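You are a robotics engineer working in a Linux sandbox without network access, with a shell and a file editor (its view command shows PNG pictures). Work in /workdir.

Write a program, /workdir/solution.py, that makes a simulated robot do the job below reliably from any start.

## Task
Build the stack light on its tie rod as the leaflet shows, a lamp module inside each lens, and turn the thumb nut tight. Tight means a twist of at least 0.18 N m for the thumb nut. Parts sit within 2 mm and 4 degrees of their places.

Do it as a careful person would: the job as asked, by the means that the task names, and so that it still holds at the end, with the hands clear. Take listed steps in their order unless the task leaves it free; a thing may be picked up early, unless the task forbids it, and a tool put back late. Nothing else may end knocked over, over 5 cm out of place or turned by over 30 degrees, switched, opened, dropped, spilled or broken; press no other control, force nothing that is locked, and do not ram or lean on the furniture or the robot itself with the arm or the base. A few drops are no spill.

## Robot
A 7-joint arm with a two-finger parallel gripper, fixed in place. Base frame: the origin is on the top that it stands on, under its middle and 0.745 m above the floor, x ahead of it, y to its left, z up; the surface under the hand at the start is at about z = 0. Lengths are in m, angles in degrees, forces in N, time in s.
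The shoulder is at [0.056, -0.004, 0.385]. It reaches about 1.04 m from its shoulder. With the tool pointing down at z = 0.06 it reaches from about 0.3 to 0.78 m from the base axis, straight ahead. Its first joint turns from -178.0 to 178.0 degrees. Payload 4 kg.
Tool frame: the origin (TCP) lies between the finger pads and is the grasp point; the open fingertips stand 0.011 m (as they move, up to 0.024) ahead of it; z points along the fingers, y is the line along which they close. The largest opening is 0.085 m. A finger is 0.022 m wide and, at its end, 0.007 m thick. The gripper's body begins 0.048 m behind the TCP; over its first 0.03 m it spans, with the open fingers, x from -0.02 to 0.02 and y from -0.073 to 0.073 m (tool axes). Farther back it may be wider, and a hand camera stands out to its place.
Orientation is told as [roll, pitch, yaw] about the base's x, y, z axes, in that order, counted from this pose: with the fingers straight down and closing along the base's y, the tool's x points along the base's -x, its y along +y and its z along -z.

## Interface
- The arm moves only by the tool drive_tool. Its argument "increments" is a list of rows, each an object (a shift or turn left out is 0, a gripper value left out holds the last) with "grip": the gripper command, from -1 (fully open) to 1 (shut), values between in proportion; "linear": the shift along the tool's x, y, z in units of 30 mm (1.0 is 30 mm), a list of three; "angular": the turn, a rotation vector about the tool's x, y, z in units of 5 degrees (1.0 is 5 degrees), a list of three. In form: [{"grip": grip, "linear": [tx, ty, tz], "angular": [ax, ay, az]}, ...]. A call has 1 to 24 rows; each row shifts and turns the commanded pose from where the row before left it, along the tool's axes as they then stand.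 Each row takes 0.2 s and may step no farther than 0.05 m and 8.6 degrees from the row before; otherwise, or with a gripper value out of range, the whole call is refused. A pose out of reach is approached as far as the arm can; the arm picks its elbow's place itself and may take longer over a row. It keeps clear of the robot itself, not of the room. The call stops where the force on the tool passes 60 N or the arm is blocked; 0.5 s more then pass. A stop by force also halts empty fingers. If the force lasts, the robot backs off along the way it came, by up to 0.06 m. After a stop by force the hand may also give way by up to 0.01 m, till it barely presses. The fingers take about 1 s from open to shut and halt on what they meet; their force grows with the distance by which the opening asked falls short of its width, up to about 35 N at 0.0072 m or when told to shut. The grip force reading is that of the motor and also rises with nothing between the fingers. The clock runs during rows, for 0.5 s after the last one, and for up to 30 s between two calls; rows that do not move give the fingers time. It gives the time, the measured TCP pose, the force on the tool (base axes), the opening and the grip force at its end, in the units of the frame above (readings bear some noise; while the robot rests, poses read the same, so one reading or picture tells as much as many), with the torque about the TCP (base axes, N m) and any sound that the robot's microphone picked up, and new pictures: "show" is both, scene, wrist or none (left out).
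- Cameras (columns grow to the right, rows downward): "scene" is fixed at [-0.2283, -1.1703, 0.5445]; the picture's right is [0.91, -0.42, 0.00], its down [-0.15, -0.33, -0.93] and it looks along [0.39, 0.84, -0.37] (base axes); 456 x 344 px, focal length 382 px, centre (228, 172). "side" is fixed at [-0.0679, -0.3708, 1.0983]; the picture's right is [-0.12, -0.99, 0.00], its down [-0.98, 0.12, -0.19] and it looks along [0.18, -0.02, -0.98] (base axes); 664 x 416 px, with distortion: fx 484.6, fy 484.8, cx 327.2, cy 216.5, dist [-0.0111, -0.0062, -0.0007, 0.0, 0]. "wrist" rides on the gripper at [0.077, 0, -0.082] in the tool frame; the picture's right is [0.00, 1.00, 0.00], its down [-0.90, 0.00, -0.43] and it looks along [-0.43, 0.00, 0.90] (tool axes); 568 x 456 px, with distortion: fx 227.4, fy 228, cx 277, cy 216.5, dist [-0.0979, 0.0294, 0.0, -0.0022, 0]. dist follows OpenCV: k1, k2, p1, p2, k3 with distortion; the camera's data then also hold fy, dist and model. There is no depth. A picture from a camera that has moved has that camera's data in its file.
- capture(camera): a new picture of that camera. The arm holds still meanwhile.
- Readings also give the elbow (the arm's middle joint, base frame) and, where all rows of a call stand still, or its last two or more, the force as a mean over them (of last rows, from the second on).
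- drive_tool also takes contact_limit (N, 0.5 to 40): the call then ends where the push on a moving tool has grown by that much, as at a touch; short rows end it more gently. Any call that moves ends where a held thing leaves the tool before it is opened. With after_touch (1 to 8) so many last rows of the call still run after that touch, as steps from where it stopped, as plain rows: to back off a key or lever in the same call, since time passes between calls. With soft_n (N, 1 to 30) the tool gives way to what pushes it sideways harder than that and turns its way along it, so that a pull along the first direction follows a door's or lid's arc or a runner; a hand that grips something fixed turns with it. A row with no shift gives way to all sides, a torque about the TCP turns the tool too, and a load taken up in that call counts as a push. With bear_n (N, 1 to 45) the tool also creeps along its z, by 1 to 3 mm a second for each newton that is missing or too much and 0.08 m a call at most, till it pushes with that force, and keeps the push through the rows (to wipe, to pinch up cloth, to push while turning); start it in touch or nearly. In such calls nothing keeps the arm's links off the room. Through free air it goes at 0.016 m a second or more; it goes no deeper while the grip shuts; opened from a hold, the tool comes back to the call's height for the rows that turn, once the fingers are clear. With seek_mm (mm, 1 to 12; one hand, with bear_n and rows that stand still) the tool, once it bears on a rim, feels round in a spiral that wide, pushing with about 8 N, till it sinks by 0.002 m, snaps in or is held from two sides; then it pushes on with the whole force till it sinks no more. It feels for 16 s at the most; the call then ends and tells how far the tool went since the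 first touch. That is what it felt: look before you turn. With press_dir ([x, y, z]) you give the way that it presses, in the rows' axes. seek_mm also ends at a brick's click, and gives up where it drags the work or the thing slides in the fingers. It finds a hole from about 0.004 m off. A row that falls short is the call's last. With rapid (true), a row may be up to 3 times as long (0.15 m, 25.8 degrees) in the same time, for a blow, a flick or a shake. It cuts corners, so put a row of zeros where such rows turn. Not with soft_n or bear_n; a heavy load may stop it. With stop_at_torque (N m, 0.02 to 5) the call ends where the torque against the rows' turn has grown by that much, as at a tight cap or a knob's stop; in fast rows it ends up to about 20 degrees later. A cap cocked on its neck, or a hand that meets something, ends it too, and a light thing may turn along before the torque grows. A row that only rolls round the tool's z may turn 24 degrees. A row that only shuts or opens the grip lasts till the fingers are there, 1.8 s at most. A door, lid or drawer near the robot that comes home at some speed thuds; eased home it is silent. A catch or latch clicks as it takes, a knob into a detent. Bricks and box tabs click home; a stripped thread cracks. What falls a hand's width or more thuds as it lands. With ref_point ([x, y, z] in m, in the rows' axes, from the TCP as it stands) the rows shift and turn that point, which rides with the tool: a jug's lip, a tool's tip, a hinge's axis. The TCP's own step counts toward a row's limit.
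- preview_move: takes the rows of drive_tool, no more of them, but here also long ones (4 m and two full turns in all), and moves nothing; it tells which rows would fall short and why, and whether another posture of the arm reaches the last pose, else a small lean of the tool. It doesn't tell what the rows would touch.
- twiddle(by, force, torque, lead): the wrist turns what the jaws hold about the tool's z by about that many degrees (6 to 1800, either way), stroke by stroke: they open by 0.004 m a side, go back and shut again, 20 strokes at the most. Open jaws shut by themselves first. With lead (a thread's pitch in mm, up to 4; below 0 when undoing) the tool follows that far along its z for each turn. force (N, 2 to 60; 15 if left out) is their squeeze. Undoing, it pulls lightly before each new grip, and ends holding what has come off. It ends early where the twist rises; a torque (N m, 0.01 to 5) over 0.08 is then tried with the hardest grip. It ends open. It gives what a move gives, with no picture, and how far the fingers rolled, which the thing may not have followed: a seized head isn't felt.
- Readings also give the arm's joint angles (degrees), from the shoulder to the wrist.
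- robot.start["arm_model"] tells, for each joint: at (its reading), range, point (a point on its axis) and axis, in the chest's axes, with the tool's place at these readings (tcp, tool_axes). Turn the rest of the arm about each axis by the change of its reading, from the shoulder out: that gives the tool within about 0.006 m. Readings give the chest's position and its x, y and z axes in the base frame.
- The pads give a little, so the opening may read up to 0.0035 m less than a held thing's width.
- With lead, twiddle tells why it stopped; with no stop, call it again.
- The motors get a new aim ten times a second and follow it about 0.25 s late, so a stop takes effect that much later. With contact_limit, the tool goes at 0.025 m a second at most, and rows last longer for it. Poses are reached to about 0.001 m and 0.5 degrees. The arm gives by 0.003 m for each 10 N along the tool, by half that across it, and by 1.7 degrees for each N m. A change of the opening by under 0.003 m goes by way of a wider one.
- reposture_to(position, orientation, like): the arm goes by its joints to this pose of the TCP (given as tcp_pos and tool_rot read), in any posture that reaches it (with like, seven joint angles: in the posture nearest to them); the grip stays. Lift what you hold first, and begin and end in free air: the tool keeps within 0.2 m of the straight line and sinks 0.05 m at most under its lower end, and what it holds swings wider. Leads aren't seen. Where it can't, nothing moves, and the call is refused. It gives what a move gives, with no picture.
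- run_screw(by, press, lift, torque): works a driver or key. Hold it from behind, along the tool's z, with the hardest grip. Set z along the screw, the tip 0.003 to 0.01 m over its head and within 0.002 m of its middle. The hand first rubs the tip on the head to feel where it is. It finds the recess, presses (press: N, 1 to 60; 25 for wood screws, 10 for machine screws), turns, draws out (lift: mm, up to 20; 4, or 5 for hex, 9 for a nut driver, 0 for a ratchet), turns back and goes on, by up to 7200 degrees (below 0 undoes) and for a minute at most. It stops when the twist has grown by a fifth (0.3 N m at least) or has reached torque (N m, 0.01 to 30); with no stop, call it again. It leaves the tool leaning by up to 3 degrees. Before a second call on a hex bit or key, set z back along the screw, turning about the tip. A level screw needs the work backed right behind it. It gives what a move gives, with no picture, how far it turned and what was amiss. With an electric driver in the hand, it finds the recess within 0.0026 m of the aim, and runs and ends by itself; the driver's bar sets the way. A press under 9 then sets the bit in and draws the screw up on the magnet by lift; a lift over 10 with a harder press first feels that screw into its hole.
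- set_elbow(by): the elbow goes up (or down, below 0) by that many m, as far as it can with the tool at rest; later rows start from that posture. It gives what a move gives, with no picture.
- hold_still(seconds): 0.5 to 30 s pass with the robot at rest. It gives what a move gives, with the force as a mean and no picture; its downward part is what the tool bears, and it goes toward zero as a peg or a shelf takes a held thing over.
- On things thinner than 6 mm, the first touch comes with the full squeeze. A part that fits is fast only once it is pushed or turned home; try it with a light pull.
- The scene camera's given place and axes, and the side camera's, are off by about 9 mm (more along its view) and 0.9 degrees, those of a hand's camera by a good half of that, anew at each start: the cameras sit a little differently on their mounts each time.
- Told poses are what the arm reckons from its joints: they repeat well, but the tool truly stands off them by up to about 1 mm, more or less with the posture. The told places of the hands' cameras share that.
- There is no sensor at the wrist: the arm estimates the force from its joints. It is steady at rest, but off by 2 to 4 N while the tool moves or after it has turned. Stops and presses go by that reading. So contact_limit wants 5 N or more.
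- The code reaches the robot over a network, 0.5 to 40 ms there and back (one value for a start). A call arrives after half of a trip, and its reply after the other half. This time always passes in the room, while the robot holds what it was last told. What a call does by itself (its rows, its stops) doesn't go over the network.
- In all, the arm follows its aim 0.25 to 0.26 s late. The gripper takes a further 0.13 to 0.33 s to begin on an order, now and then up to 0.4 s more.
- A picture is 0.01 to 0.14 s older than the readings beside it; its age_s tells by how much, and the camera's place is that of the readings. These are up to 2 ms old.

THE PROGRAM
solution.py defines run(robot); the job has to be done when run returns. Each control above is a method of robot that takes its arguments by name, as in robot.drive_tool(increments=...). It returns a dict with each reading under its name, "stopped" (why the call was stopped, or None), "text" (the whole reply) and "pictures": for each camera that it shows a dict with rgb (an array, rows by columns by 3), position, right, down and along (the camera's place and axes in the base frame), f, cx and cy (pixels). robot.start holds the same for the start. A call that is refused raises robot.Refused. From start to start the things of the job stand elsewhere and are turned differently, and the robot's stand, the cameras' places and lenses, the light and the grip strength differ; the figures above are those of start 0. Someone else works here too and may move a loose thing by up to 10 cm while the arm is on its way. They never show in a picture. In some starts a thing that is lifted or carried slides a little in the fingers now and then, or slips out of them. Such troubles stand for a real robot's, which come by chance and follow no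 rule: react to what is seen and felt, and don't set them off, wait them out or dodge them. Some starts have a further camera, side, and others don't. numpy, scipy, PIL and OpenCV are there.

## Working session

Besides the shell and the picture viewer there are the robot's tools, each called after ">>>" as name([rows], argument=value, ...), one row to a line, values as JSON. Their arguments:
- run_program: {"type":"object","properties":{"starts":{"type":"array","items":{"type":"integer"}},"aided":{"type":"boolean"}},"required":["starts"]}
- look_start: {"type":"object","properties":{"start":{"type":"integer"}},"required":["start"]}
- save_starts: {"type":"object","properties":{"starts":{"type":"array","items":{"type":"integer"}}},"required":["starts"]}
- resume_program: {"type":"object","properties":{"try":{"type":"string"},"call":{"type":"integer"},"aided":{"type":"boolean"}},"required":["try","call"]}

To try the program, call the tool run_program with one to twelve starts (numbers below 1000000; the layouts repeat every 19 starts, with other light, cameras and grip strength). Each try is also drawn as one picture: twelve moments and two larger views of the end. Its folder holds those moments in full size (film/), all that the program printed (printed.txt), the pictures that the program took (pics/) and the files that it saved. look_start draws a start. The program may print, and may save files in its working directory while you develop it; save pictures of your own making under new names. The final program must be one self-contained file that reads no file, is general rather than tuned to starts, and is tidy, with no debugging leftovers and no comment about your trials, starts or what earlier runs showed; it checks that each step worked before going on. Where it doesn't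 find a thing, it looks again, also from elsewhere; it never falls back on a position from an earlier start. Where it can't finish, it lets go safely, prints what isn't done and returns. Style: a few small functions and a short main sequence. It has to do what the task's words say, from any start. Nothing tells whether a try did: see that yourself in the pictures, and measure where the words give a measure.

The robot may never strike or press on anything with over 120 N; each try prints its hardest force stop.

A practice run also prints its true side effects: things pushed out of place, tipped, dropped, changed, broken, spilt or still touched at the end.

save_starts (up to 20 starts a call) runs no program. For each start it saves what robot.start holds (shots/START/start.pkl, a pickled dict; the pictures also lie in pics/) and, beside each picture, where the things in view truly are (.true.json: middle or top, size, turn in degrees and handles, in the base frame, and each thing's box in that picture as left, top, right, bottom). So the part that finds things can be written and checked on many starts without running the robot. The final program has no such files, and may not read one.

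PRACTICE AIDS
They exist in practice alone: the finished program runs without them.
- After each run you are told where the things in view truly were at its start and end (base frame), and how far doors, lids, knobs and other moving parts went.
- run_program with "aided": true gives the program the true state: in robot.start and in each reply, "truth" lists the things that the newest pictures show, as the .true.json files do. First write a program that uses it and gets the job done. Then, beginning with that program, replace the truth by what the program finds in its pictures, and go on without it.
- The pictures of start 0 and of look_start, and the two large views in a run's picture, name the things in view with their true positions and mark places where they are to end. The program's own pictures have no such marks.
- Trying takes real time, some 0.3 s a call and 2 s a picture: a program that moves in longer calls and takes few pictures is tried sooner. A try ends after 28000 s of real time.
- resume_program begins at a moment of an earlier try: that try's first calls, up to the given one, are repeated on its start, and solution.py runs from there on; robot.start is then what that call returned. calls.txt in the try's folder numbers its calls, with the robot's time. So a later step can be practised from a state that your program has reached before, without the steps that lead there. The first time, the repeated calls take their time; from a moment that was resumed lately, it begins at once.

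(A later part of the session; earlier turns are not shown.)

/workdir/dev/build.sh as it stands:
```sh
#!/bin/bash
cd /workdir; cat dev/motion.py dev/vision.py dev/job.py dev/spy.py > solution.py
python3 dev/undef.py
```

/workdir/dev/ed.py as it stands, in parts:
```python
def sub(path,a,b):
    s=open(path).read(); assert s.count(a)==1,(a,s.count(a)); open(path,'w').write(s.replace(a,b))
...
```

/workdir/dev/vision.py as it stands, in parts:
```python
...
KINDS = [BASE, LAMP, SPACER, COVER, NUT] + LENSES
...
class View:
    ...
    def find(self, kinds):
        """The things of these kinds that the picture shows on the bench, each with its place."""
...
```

```bash
cd /workdir && cat dev/job.py; cat dev/spy.py; cat dev/sum.py; cat dev/ed.py; cat dev/lib.py
```

```text
CELL = 0.004
GRID = np.dstack(np.mgrid[-0.5:1.1:CELL, -1.1:1.1:CELL, 0:1])
LEVELS = np.array([0, 0.01, 0.023, 0.036, 0.055, 0.08, 0.11, 0.15, 0.2, 0.25, 0.3])
STAND_MIDDLE, STAND_HALF = [-0.01, 0.045, 0], [0.135, 0.17, 0.1]
AMPLE = 0.012
PLAY = 0.014
SQUEEZE = 0.008
LIFT = 0.0025
ROD_TIP = 0.234
STACK = [(kind, seat + 0.04 * tier) for tier, lens in enumerate(LENSES)
         for kind, seat in [(LAMP, 0.065), (lens, 0.06), (SPACER if tier < 3 else COVER, 0.087)]] + [(NUT, 0.223)]
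NUT_START = 0.229
TIGHT = 0.18


class Bench:
    """What the hand camera has shown: the rod, the loose parts, and how high anything else may stand."""

    def __init__(self, robot):
        self.robot, self.mount, self.rod, self.parts, self.tried = robot, np.zeros(6), None, [], []
        self.heights = np.where(near(GRID, SHOULDER, 0.38), 0.11, 1.0)

    def view(self):
        return View(self.robot.capture(camera="wrist")["pictures"]["wrist"], self.mount)

    def forget(self, spot):
        self.parts = [part for part in self.parts if not near(part[1], spot)]

    def learn(self, view):
        bare, plate = ndimage.binary_erosion(view.masks["bench"]), near(GRID, self.rod, 0.068)
        for level in LEVELS:
            seen = view.sample(bare, view.project(GRID + level * UP)) > 0.99
            self.heights[seen & (self.heights > level)] = level
        for kind, spot in view.find(KINDS[1:]):
            if near(spot, self.rod, 0.6) and not near(spot, self.rod, 0.05):
                self.forget(spot)
                self.parts.append((kind, spot))
                self.heights[near(GRID, spot, kind.radius + np.where(plate, 0.004, 0.014))] = 0
        self.heights[plate & (self.heights > 0)] = LEVELS[1]

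    def room(self, target):
        """For each level and cell, the distance to the nearest thing that stands higher, the target aside."""
        heights = self.heights
        for radius, height, spot in [(k.radius, k.height, s) for k, s in self.parts] + [(BASE.radius, ROD_TIP, self.rod)]:
            if target is None or not near(spot, target):
                heights = np.maximum(heights, height * near(GRID, spot, radius + CELL / 2))
        return CELL * np.array([cv2.distanceTransform(np.uint8(heights <= level), cv2.DIST_L2, 5) for level in LEVELS])


def hand_points(width):
    """Points that fill the hand and wrist at this opening, in the tool's axes."""
    boxes = [(-0.011, 0.011, width / 2 + 0.008, 0.006, 0.022), (-0.011, 0.011, width / 2 + 0.015, -0.024, 0.006),
             (-0.014, 0.014, width / 2 + 0.034, -0.048, -0.024),
             (-0.02, 0.02, 0.073, -0.1, -0.048), (-0.056, 0.097, 0.02, -0.12, -0.08),
             (-0.048, 0.08, 0.05, -0.25, -0.1), (-0.07, 0.07, 0.08, -0.38, -0.25)]
    return np.vstack([np.stack(np.meshgrid(*(np.linspace(a, b, int((b - a) / 0.012) + 2) for a, b in
                                             [(x0, x1), (-y, y), (z0, z1)])), axis=-1).reshape(-1, 3)
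                      for x0, x1, y, z0, z1 in boxes])


OPEN_HAND = hand_points(WIDE)


def above(pos):
    return np.r_[pos[:2], TRAVEL_Z]


def hold_point(width, axes):
    """From the middle of a held part's underside to the TCP. The pads' lowest point is on the part's axis."""
    return LIFT * UP - axes @ [-0.011 * np.sign(axes[2, 0].round(1)), 0, fingertip(width)]


def headings(kind, lean):
    """The headings from which a part can be gripped. A tumbled one has to come upright by a change of lean."""
    if abs(kind.up[2]) > 0.5:
        return np.radians(np.arange(0, 360, 5)) if lean or kind.up is UP else []
    heading = np.arctan2(kind.up[1], kind.up[0]) + np.pi * (lean > 0)
    return heading + np.radians([-10, 0, 10] if kind.upright in (COVER, NUT) else [0, 180])


def approach(arm, bench, kind, spot, lean):
    """The best attitude for holding a part at this spot, and its merit: mostly the room around the hand."""
    room, hand, options = bench.room(spot), hand_points(2 * kind.radius + PLAY), [(-np.inf, None)]
    handy_swing = to_polar(arm.pos, arm.axes)[3] if lean > 0 else 0.8 * (lean < 0)
    for heading in headings(kind, lean):
        axes = attitude(heading, lean)
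        pos = spot + hold_point(2 * kind.radius, axes)
        if all(in_reach(p, axes) for p in np.linspace(pos, above(pos), 3)):
            points = pos + hand @ axes.T
            cells = np.clip(np.round((points - GRID[0, 0])[:, :2] / CELL).astype(int), 0, np.array(GRID.shape[:2]) - 1)
            gaps = np.minimum(room[np.searchsorted(LEVELS[1:], points[:, 2]), cells[:, 0], cells[:, 1]], AMPLE)
            clashes = (gaps == 0).sum() + 3 * (abs(pos + OPEN_HAND @ axes.T - STAND_MIDDLE) < STAND_HALF).all(axis=1).sum()
            detour = abs(to_polar(pos, axes)[3] - handy_swing)
            cramp = 1 - min(abs(posture(pos, axes)[5]), 35) / 35
            repeats = sum(near(spot, s) and axes[:, 1] @ a[:, 1] > 0.95 for s, a in bench.tried)
            options.append((gaps.min() - 0.001 * clashes - 0.002 * detour - 0.004 * (cramp + repeats), axes))
    return max(options, key=lambda option: option[0])


def look_around(arm, bench, centre):
    """Yields views from a ring of places over the bench."""
    for angle, swing in [(45, 1), (None, 1.2), (135, 1), (180, 1), (-135, -1), (-45, -1), (None, -1.2)]:
        spot = centre if angle is None else centre + 0.17 * attitude(arm.free_bearing + np.radians(angle), 0)[:, 0]
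        poses = [(above(spot), attitude(heading, LEAN)) for heading in np.radians(np.arange(0, 360, 10))]
        poses = [pose for pose in poses if in_reach(*pose)]
        if poses and arm.travel(*min(poses, key=lambda pose: abs(to_polar(*pose)[3] - swing))):
            yield bench.view()


def find_base(arm, bench):
    """Looks down from high up, turning farther and farther, until the base shows."""
    views = []
    for bearing in np.clip(arm.free_bearing + np.radians([0, 30, 60, -30, -60, -100, 100]), -2.3, 1.7):
        pose = from_polar(bearing, 0.33, 0.455, 0, 0)
        if not arm.reposture(*pose):
            arm.sweep(to_polar(*pose))
        views.append(bench.view())
        for _, bench.rod in views[-1].find([BASE]):
            arm.free_bearing = np.arctan2(*(bench.rod - SHOULDER)[1::-1])
            return views
    raise Setback("the base with the tie rod is nowhere to be seen")


def measure_rod(bench, view):
    spot, agreement = view.fit(BASE, bench.rod)
    print('rod', np.round(spot * 1000, 1), agreement, view.bloat)  #DEV
    if agreement > 0.35:
        bench.rod = spot


def survey(arm, bench):
    """Maps the bench, calibrates the camera and gives the attitude in which parts go onto the rod."""
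    views = find_base(arm, bench)
    views += look_around(arm, bench, bench.rod)
    calibrate(views, bench.mount)
    bench.rod = np.median([spot for view in views for _, spot in view.find([BASE])], axis=0)
    print('rod', np.round(bench.rod * 1000, 1))  #DEV
    for view in views:
        bench.learn(view)
    axes = approach(arm, bench, SPACER, bench.rod + BASE.height * UP, LEAN)[1]
    pos = bench.rod + hold_point(2 * SPACER.radius, axes)
    arm.travel(above(pos), axes)
    for height in (0.18, 0.11):
        arm.feel(pos + height * UP, 0.02)
        views.append(bench.view())
    calibrate(views, bench.mount)
    for view in views[-2:]:
        measure_rod(bench, view)
    return axes


def choose(arm, bench, wanted, wanted_lean):
    """The handiest part of the wanted kind: how it lies, its spot, and the hand's lean and axes for it."""
    views = look_around(arm, bench, bench.rod)
    while not any(kind.upright is wanted for kind, _ in bench.parts):
        arm.grip(WIDE)
        view = next(views, None)
        if view is None:
            raise Setback(f"no {wanted.name} is to be seen")
        bench.learn(view)
    options = [(*approach(arm, bench, kind, spot, lean), kind, spot, lean)
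               for kind, spot in bench.parts if kind.upright is wanted for lean in (LEAN, 0)]
    merit, axes, kind, spot, lean = max(options, key=lambda o: o[0] + 0.011 * (o[2] is wanted and o[4] == wanted_lean))
    print('plan', kind.name, np.round(spot * 1000, 1), kind.up.round(1), round(lean, 1), merit)  #DEV
    if axes is None:
        raise Setback(f"the {kind.name} is out of reach")
    return kind, spot, axes


def go_over(arm, pos, axes):
    if not arm.travel(above(pos), axes):
        raise Setback("the arm was held up on its way")


def pick(arm, bench, wanted, lean):
    """Grips a part on the bench; gives how it lies and the middle of its underside in the tool's axes."""
    for _ in range(4):
        kind, spot, axes = choose(arm, bench, wanted, lean)
        hold = hold_point(2 * kind.radius, axes)
        if near(arm.pos, spot + hold, 0.01) and np.allclose(axes, arm.axes, atol=0.02):
            break
        go_over(arm, spot + hold, axes)
        view = bench.view()
        if view.confirm(kind, spot) is None:
            bench.forget(spot)
        bench.learn(view)
    else:
        raise Setback(f"the {kind.name} does not stay in one place")
    bench.tried.append((spot, axes))
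    arm.grip(2 * kind.radius + PLAY)
    arm.line(spot + hold + 0.055 * UP)
    view = bench.view()
    print('close', kind.name, np.round(view.fit(kind, spot)[0] * 1000, 1), view.fit(kind, spot)[1].round(2), view.bloat.round(2))  #DEV
    bench.forget(spot)
    spot = view.confirm(kind, spot)
    if spot is None:
        raise Setback(f"the {kind.name} is not where it was")
    arm.line(spot + hold + 0.048 * UP)
    arm.feel(spot + hold, 0.005)
    if arm.pos[2] > hold[2] + 0.005:
        raise Setback(f"the hand met something beside the {kind.name}")
    arm.grip(2 * kind.radius - SQUEEZE)
    if not arm.holds(kind):
        raise Setback(f"the fingers missed the {kind.name}")
    return kind, axes.T @ (spot - arm.true_pos) * [1, 0, 1]


def free_spots(bench):
    """Spots around the rod with the most bare bench about them."""
    room = np.where(near(GRID, bench.rod, 0.25) & ~near(GRID, SHOULDER, 0.33), bench.room(None)[0], 0)[::12, ::12]
    return GRID[::12, ::12][room >= min(0.06, 0.8 * room.max())]


def set_down(arm, bench, kind):
    """Stands the held part on a free patch of the bench. A tumbled one is turned toward upright on the way."""
    width, lean = 2 * kind.radius, to_polar(arm.pos, arm.axes)[4].round(1)
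    load = (kind.shell - hold_point(width, arm.axes)) @ arm.axes
    if kind.up is not UP:
        lean = BACK_LEAN if lean > 0 else LEAN
    arm.rise()
    _, axes, spot = max([(*approach(arm, bench, kind.upright, spot, lean), spot) for spot in free_spots(bench)], key=lambda o: o[0])
    print('set down', kind.name, spot, lean, _)  #DEV
    if axes is None:
        raise Setback(f"there is no room to put the {kind.name} down")
    pos = spot - np.r_[(load @ axes.T).mean(axis=0)[:2], (np.vstack([load, hand_points(width)]) @ axes[2]).min() - 0.001]
    go_over(arm, pos, axes)
    if arm.line(pos + 0.04 * UP):
        arm.feel(pos, 0.005)
    arm.grip(width + PLAY)
    bench.parts.append((kind.upright, spot))


def fetch(arm, bench, wanted, lean):
    """Takes a part upright at this lean, after moving or turning it where it lies badly; gives the grasp."""
    for _ in range(5):
        kind, grasp = pick(arm, bench, wanted, lean)
        if kind is wanted and abs(to_polar(arm.pos, arm.axes)[4] - lean) < 0.1:
            return grasp
        set_down(arm, bench, kind)
    raise Setback(f"the {wanted.name} cannot be taken upright")


def check_held(arm, bench, kind, grasp):  #DEV
    view = bench.view()  #DEV
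    nominal = arm.true_pos + arm.true_axes @ grasp  #DEV
    spot, agreement = view.fit(kind, nominal)  #DEV
    A = attitude(to_polar(arm.pos, arm.axes)[[0, 3]].sum(), 0).T * [[1], [-1], [-1]]  #DEV
    print('held', kind.name, np.round(A @ (spot - nominal) * 1000, 1), round(agreement, 2), round(view.bloat, 2), 'TRUE', [(np.round(A @ (t['centre'] - nominal - kind.middle) * 1000).tolist(), t['tilt']) for t in arm.robot.truth or [] if t['name'] == kind.name and np.linalg.norm(t['centre'] - nominal) < 0.03])  #DEV


def slide_on(arm, bench, kind, seat, axes):
    """Fetches a part and lowers it over the rod until it rests at about its seat."""
    grasp = fetch(arm, bench, kind, LEAN * (axes[2, 0] > 0.1))
    pos = bench.rod - axes @ grasp
    go_over(arm, pos, axes)
    arm.line(pos + (ROD_TIP + 0.02) * UP, 0.02)
    check_held(arm, bench, kind, grasp)  #DEV
    for attempt in range(3):
        if attempt:
            arm.seek(grasp)
            pos[:2] = arm.pos[:2]
        if arm.pos[2] < pos[2] + seat + 0.01 or arm.feel(pos + (seat + 0.01) * UP, 0.01, force=14):
            arm.feel(pos + (seat - 0.004) * UP, force=10)
        gap = arm.true_pos[2] - pos[2] - seat
        print('SEAT', kind.name, round(gap * 1000, 1), arm.opening)  #DEV
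        if not arm.holds(kind):
            raise Setback(f"the {kind.name} slipped out of the fingers")
        if gap < 0.0015:
            break
        check_held(arm, bench, kind, grasp)  #DEV
    if gap > 0.01:
        raise Setback(f"the {kind.name} does not go down to its seat")


def tighten(arm):
    """Runs the nut down and turns it tight. Where the pads slip on it first, it gets a last turn in the hardest grip."""
    for _ in range(7):
        arm.note(arm.robot.twiddle(by=1800, force=15, torque=0.25, lead=1.0))
        why = arm.reply["stopped"] or ""
        print('twiddle', why, arm.pos[2])  #DEV
        if "torque asked" in why:
            return
        for twist in re.findall(r"([\d.]+) N m", why):
            arm.grip(0)
            arm.follow([(arm.pos, arm.axes @ Rotation.from_euler("z", a, degrees=True).as_matrix()) for a in range(4, 94, 4)])
            arm.grip(2 * NUT.radius + PLAY)
            if float(twist) > TIGHT:
                return
    raise Setback("the thumb nut does not come tight")


def press_home(arm, bench, kind, seat):
    """Presses on the stack with a fingertip on each side of the rod; gives how far the part's top stands above its due height."""
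    if not near(arm.pos, bench.rod, 0.02):
        go_over(arm, bench.rod + hold_point(0, bench.rod_axes), bench.rod_axes)
    width = 2 * kind.radius - PLAY
    pos = bench.rod + (seat + kind.height - LIFT) * UP + hold_point(width, arm.axes)
    arm.grip(2 * kind.radius + PLAY)
    arm.feel(pos + 0.012 * UP, 0.01, force=14)
    arm.grip(width)
    arm.feel(pos - 0.008 * UP)
    gap = arm.true_pos[2] - pos[2]
    print('PRESS', kind.name, round(gap * 1000, 1))  #DEV
    arm.line(arm.pos - 0.04 * arm.axes[:, 2])
    return gap


def take_off(arm, bench, kind, height):
    """Takes a part that sits too high off the rod again."""
    pos = bench.rod + height * UP + hold_point(2 * kind.radius, arm.axes)
    arm.grip(WIDE)
    arm.feel(pos + (kind.height + 0.012) * UP, 0.01)
    arm.feel(pos, 0.005)
    arm.grip(2 * kind.radius - SQUEEZE)
    if kind is NUT and arm.axes[2, 0] < 0.1:
        arm.note(arm.robot.twiddle(by=-1800, force=30, lead=-1.0))
    empty_hand(arm, bench, kind)


def empty_hand(arm, bench, kind):
    """Puts down what the hand still holds, and looks at the bench from above."""
    if arm.holds(kind) and arm.feel(above(arm.pos), 0.01, force=25):
        set_down(arm, bench, kind)
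    arm.grip(2 * kind.radius + PLAY)
    arm.rise()
    arm.grip(WIDE)
    bench.learn(bench.view())


def attempt(step, arm, *details):
    """Runs a step and tells whether it went through."""
    try:
        step(arm, *details)
    except (Setback, arm.robot.Refused) as setback:
        print("SETBACK", setback)
        return False
    return True


def mount(arm, bench, kind, seat):
    """Puts a part in its place on the rod, trying again until a touch shows that it is there."""
    for _ in range(6):
        if kind is NUT:
            placed = attempt(slide_on, arm, bench, kind, NUT_START, attitude(arm.free_bearing, 0)) and attempt(tighten, arm)
        else:
            placed = attempt(slide_on, arm, bench, kind, seat, bench.rod_axes)
        if not placed:
            attempt(empty_hand, arm, bench, kind)
        gap = press_home(arm, bench, kind, seat)
        if gap > 0.002:
            attempt(take_off, arm, bench, kind, seat + gap)
        elif gap > -0.005:
            return
    raise Setback(f"the {kind.name} is not in its place")


def run(robot):
    arm, bench = Arm(robot), Bench(robot)
    bench.rod_axes = survey(arm, bench)
    for kind, seat in STACK:
        mount(arm, bench, kind, seat)
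    arm.rise()


import pickle as _pickle, sys as _sys
class Spy:
    """dev only: logs each call, keeps pictures"""
    def __init__(s, robot):
        s.r = robot; s.start = robot.start; s.Refused = robot.Refused; s.shots = []; s.last = robot.start; s.truth = robot.start.get('truth'); s.n = 0
    def __getattr__(s, name):
        def call(**kw):
            f = _sys._getframe(1); names = []
            while f and f.f_code.co_name not in ('run', '_run'): names.append(f.f_code.co_name); f = f.f_back
            who = '/'.join(n for n in names[::-1] if n not in ('follow', '<lambda>', '<listcomp>', '<genexpr>'))
            try: r = getattr(s.r, name)(**kw)
            except s.Refused as e: print('#', who, name, 'REFUSED', e); raise
            s.n += 1
            if r.get('truth'): s.truth = r['truth']
            if 'tcp_pos' in r:
                s.last = r
                extra = {k: str(v)[:260] for k, v in r.items() if k not in ('t','tcp_pos','tool_rot','contact_force','mean force','torque','opening','gripper_force','joint angles','stopped','text','truth','pictures','elbow','chest position','chest axes',"joints allow a turn about the tool's z of") and 'as much as was asked' not in str(v)}
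                print(f"#{s.n} {who} t{r['t']} p{np.round(np.array(r['tcp_pos'])*1000,1).tolist()} F{r['contact_force']} o{r['opening']*1000:.1f} g{r['gripper_force']:.0f} q{np.round(r['joint angles']).astype(int).tolist()}".replace(', ', ' '), 'STOP' if r['stopped'] else '', extra or '', f"T{r['torque']}" if name == 'twiddle' or 'stop_at_torque' in kw else '')
            for c, p in (r.get('pictures') or {}).items():
                p = dict(p, tag=f"{s.n} {who}", n=s.n, truth=r.get('truth'), tcp_pos=s.last['tcp_pos'], tool_rot=s.last['tool_rot'], opening=s.last['opening']); s.shots.append(p)
                print(f"#{s.n} {who} PIC {len(s.shots)-1}", [(t['name'], t['centre'], t['tilt']) for t in r.get('truth') or [] if 'leaf' not in t['name'] and (t['tilt'] > 2 or np.linalg.norm(np.subtract(t['centre'], s.last['tcp_pos'])) < 0.035)] or '')
            return r
        return call
_run = run
def run(robot):
    s = Spy(robot)
    try: _run(s)
    except Exception:
        import traceback; print('CRASH', traceback.format_exc())
    finally:
        _pickle.dump(s.shots, open('shots.pkl', 'wb')); print(' ' * 2600)
import sys,glob,re,numpy as np
for run in sorted(glob.glob(f'runs/{sys.argv[1]}*'),key=lambda r:int(r.split('start')[1])):
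    L=open(run+'/printed.txt').read().split('\n'); print('==',run)
    q=np.array([m.group(1).split() for l in L if (m:=re.search(r' q\[([^\]]*)\]',l))],int); 
    print('  max|q|',abs(q).max(0),'seats',[l.split()[-2] for l in L if l.startswith('SEAT')],'gaps',sorted(round(float(l.split()[-1])*1000) for l in L if l.startswith('plan'))[:4],'refused',sum('REFUSED' in l for l in L))
    n=''
    for l in L:
        if m:=re.match(r'#(\d+)',l): n=m.group(1)
        bad=False
        if l.startswith('held'):
            m=re.search(r'TRUE \[\(\[([^\]]*)\], (\d+)',l); bad=m and (abs(np.array(m.group(1).split(','),float)).max()>1.5 or int(m.group(2))>1)
        if bad or re.match(r'SETBACK|CRASH|set down|twiddle|Not done|\w*Error|NOTE',l) or 'out of reach' in l or 'sound' in l or 'heard' in l: print('  ',n,l[:int(sys.argv[2]) if len(sys.argv)>2 else 230])
def sub(path,a,b):
    s=open(path).read(); assert s.count(a)==1,(a,s.count(a)); open(path,'w').write(s.replace(a,b))
def between(path,a,b,new):
    s=open(path).read(); i=s.index(a); j=s.index(b,i) if b else len(s); open(path,'w').write(s[:i]+new+s[j:])
M,V,J='dev/motion.py','dev/vision.py','dev/job.py'
import pickle,glob,time,sys,types,re
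exec(open('dev/motion.py').read()+open('dev/vision.py').read()+open('dev/job.py').read())
np.set_printoptions(precision=2,suppress=True,linewidth=170)
def load(run):
    run=glob.glob(f'runs/{run}')[0]
    S=pickle.load(open(run+'/shots.pkl','rb')); m=re.findall(r'mount \[([^\]]*)\]',open(run+'/printed.txt').read())
    return S,np.array(m[-1].split(),float)/1000 if m else np.zeros(6)
def crop(v,pts,centre,half=40,z=6,dots=()):
    c=v.project(centre).round().astype(int); im=np.pad(v.picture['rgb'],((half,half),(half,half),(0,0)))[c[1]:c[1]+2*half,c[0]:c[0]+2*half]
    im=cv2.resize(im,None,fx=z,fy=z,interpolation=cv2.INTER_CUBIC)
    for P,col in ((v.project(pts) if len(pts) else [],(255,0,255)),(dots,(0,255,0))):
        for q in P: cv2.circle(im,tuple(((q-c+half+.5)*z).astype(int).tolist()),1,col,-1)
    return im
def save(ims,cols,name='pics/a.png'):
    ims=list(ims)
    while len(ims)%cols: ims.append(ims[0]*0)
    cv2.imwrite(name,np.vstack([np.hstack(ims[r:r+cols]) for r in range(0,len(ims),cols)])[...,::-1])
```

```bash
cd /workdir && dev/build.sh; cat dev/v5.py; cat dev/v6.py; ls runs | tail -30
```

```text
unused set()
exec(open('dev/lib.py').read())
ims=[]
for run in sorted(glob.glob(f'runs/{sys.argv[1]}*')):
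    S,m=load(run[5:]); n=0; ag=[]
    for i,p in enumerate(S):
        if p['tcp_pos'][2]<0.29: continue
        v=View(p,m)
        for k in KINDS[1:]:
            for s in v.find(k):
                d=[(np.linalg.norm((t['centre']-s)[:2]),t['name']) for t in p['truth']]; n+=1
                if min(d)[0]>0.005 or min(d)[1]!=k.name:
                    print(run,i,k.name,s,min(d),v.fit(k,s)[1].round(2),v.bloat.round(2)); ims.append(crop(v,v.outline(k.shell+s),s+k.middle,30,4))
                else: ag.append(v.fit(k,s)[1])
    print(run,n,np.percentile(ag,[5,25,50]))
    last={}
    for i,p in enumerate(S):
        for t in p['truth']:
            c=np.array(t['centre'])
            if c[2]<0.04:
                L=last.setdefault(t['name'],[])
                if not any(np.linalg.norm(c-q)<0.003 for q in L):
                    L.append(c)
                    if len(L)>{'lamp module':4,'tier spacer':3}.get(t['name'],1): print('   new place',p['tag'],t['name'],t['centre'],t['tilt'])
if ims: save(ims[:20],5)
exec(open('dev/lib.py').read())
import collections
out=collections.defaultdict(list); nut=collections.defaultdict(list)
for run in sys.argv[1:]:
  S,m=load(run)
  for i,p in enumerate(S):
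    if not re.search('show|pick',p['tag']): continue
    v=View(p,m); eye=v.camera()[0]
    t=min(p['truth'],key=lambda t:np.linalg.norm(np.subtract(t['centre'],p['tcp_pos'])[:2]))
    k=[k for k in KINDS if k.name==t['name']][0]; c=np.r_[t['centre'][:2],0]
    R=[]
    for q in [k]+k.tumbled():
        s,a=v.fit(q,v.ground(v.project(np.array(t['centre'])),q.middle[2])-q.middle); R.append((a,q,s))
    a,q,s=max(R[1:25],key=lambda r:r[0])
    h=np.degrees(np.arctan2(q.up[1],q.up[0])); per=360 if k in (NUT,COVER) else 180
    key=(k.name.split()[1],t['tilt'],'high' if eye[2]>.3 else 'close')
    if t['tilt']==90: out[key].append('%d:%.0f/%.0f'%((h-t['yaw']-90+per/2)%per-per/2,a*100,R[0][0]*100))
    else: out[key].append((R[0][0],a-R[0][0],np.linalg.norm((R[0][2]-c)[:2])*1000))
    if k is NUT and t['tilt']!=90:
        L=v.sample(v.light,v.project(R[0][2]+UP*.014+np.vstack([circle(r,0) for r in (.006,.0075,.009,.010)])))
        nut[key].append(round(float(L.std()/L.mean()),3))
for k in sorted(out): print(k,*(out[k] if k[1]==90 else [len(out[k]),'min',np.min(out[k],0),'med',np.median(out[k],0),'max',np.max(out[k],0)]))
for k in sorted(nut): print(k,nut[k])
021_start0
022_start0
023_start0
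024_start1
024_start2
024_start3
024_start4
024_start7
024_start8
025_start1
025_start2
025_start3
025_start4
025_start5
025_start6
025_start7
025_start8
026_start5
027_start7
028_start5
028_start6
029_start5
029_start6
030_start2
030_start4
030_start6
031_start2
031_start4
032_start2
032_start4
```

```bash
cd /workdir && python3 - <<'E'
exec(open('dev/ed.py').read())
sub('dev/v5.py',"""        for k in KINDS[1:]:
            for s in v.find(k):
""","""        if 1:
            for k,s in v.find(KINDS[1:]):
""")
E
nproc; time python3 dev/v5.py 025
```

```text
2
runs/025_start1 106 [0.57 0.77 0.84]
   new place 22 survey/look_around/view conveyor roller [0.234, 0.008, 0.018] 0
   new place 22 survey/look_around/view conveyor roller [0.286, 0.008, 0.018] 0
   new place 32 survey/look_around/view conveyor roller [0.338, 0.008, 0.018] 0
   new place 110 view white lens [0.112, 0.604, 0.016] 0
   new place 211 stack/pick/view conveyor roller [0.39, 0.008, 0.018] 0
   new place 351 view tier spacer [0.1, 0.463, 0.009] 0
   new place 406 view lamp module [0.1, 0.464, 0.011] 0
   new place 482 view lamp module [0.104, 0.463, 0.011] 0
runs/025_start2 1 lamp module [ 0.35 -0.38  0.  ] (np.float64(0.0012989556368134363), 'thumb nut') 0.56 -1.16
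runs/025_start2 114 [0.62 0.83 0.88]
   new place 34 survey/look_around/view conveyor roller [0.234, -0.942, 0.018] 0
   new place 34 survey/look_around/view conveyor roller [0.286, -0.942, 0.018] 0
   new place 170 stack/pick/view conveyor roller [0.338, -0.942, 0.018] 0
   new place 170 stack/pick/view conveyor roller [0.39, -0.942, 0.018] 0
   new place 223 view lamp module [0.249, -0.34, 0.011] 0
runs/025_start3 126 [0.63 0.81 0.87]
   new place 17 survey/look_around/view conveyor roller [0.188, -0.942, 0.018] 0
   new place 42 survey/look_around/view conveyor roller [0.032, -0.942, 0.018] 0
   new place 42 survey/look_around/view conveyor roller [0.084, -0.942, 0.018] 0
   new place 244 stack/pick/view conveyor roller [0.136, -0.942, 0.018] 0
   new place 263 view tier spacer [0.136, -0.656, 0.009] 180
   new place 360 view thumb nut [0.065, -0.745, 0.007] 0
   new place 387 screw_on/pick/view thumb nut [0.005, -0.616, 0.007] 0
runs/025_start4 0 white lens [0.17 0.45 0.  ] (np.float64(0.0008220969905878542), 'red lens') 0.83 0.21
runs/025_start4 116 [0.68 0.82 0.88]
   new place 20 survey/look_around/view conveyor roller [0.234, -0.092, 0.018] 0
   new place 20 survey/look_around/view conveyor roller [0.286, -0.092, 0.018] 0
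   new place 34 survey/look_around/view conveyor roller [0.338, -0.092, 0.018] 0
   new place 127 stack/pick/view conveyor roller [0.39, -0.092, 0.018] 0
   new place 270 view tier spacer [0.293, 0.508, 0.009] 0
   new place 327 view lamp module [0.289, 0.508, 0.011] 0
runs/025_start5 115 [0.64 0.81 0.85]
   new place 36 survey/look_around/view conveyor roller [0.234, -0.942, 0.018] 0
   new place 36 survey/look_around/view conveyor roller [0.286, -0.942, 0.018] 0
   new place 52 stack/pick/view conveyor roller [0.338, -0.942, 0.018] 0
   new place 52 stack/pick/view conveyor roller [0.39, -0.942, 0.018] 0
   new place 71 view lamp module [0.384, -0.512, 0.011] 0
runs/025_start6 25 tier spacer [ 1.01 -0.5   0.  ] (np.float64(0.1770086209935632), 'conveyor roller') 0.63 -1.56
runs/025_start6 119 [0.73 0.87 0.9 ]
   new place 42 survey/look_around/view conveyor roller [0.796, -0.465, 0.018] 0
   new place 42 survey/look_around/view conveyor roller [0.833, -0.429, 0.018] 0
   new place 137 stack/pick/view conveyor roller [0.87, -0.392, 0.018] 0
   new place 137 stack/pick/view conveyor roller [0.907, -0.355, 0.018] 0
   new place 294 view lamp module [0.457, 0.024, 0.011] 0
runs/025_start7 105 [0.57 0.82 0.88]
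   new place 38 survey/look_around/view conveyor roller [0.607, 0.726, 0.018] 0
   new place 38 survey/look_around/view conveyor roller [0.57, 0.762, 0.018] 0
   new place 118 stack/pick/view conveyor roller [0.533, 0.799, 0.018] 0
   new place 118 stack/pick/view conveyor roller [0.496, 0.836, 0.018] 0
runs/025_start8 81 [0.59 0.85 0.92]
   new place 44 survey/look_around/view conveyor roller [0.792, 0.132, 0.018] 0
   new place 44 survey/look_around/view conveyor roller [0.792, 0.236, 0.018] 0
   new place 167 stack/pick/view conveyor roller [0.792, 0.288, 0.018] 0
   new place 167 stack/pick/view conveyor roller [0.792, 0.34, 0.018] 0
   new place 333 view tier spacer [0.48, 0.199, 0.009] 0
real	1m6.763s
user	1m6.242s
sys	0m0.948s
```

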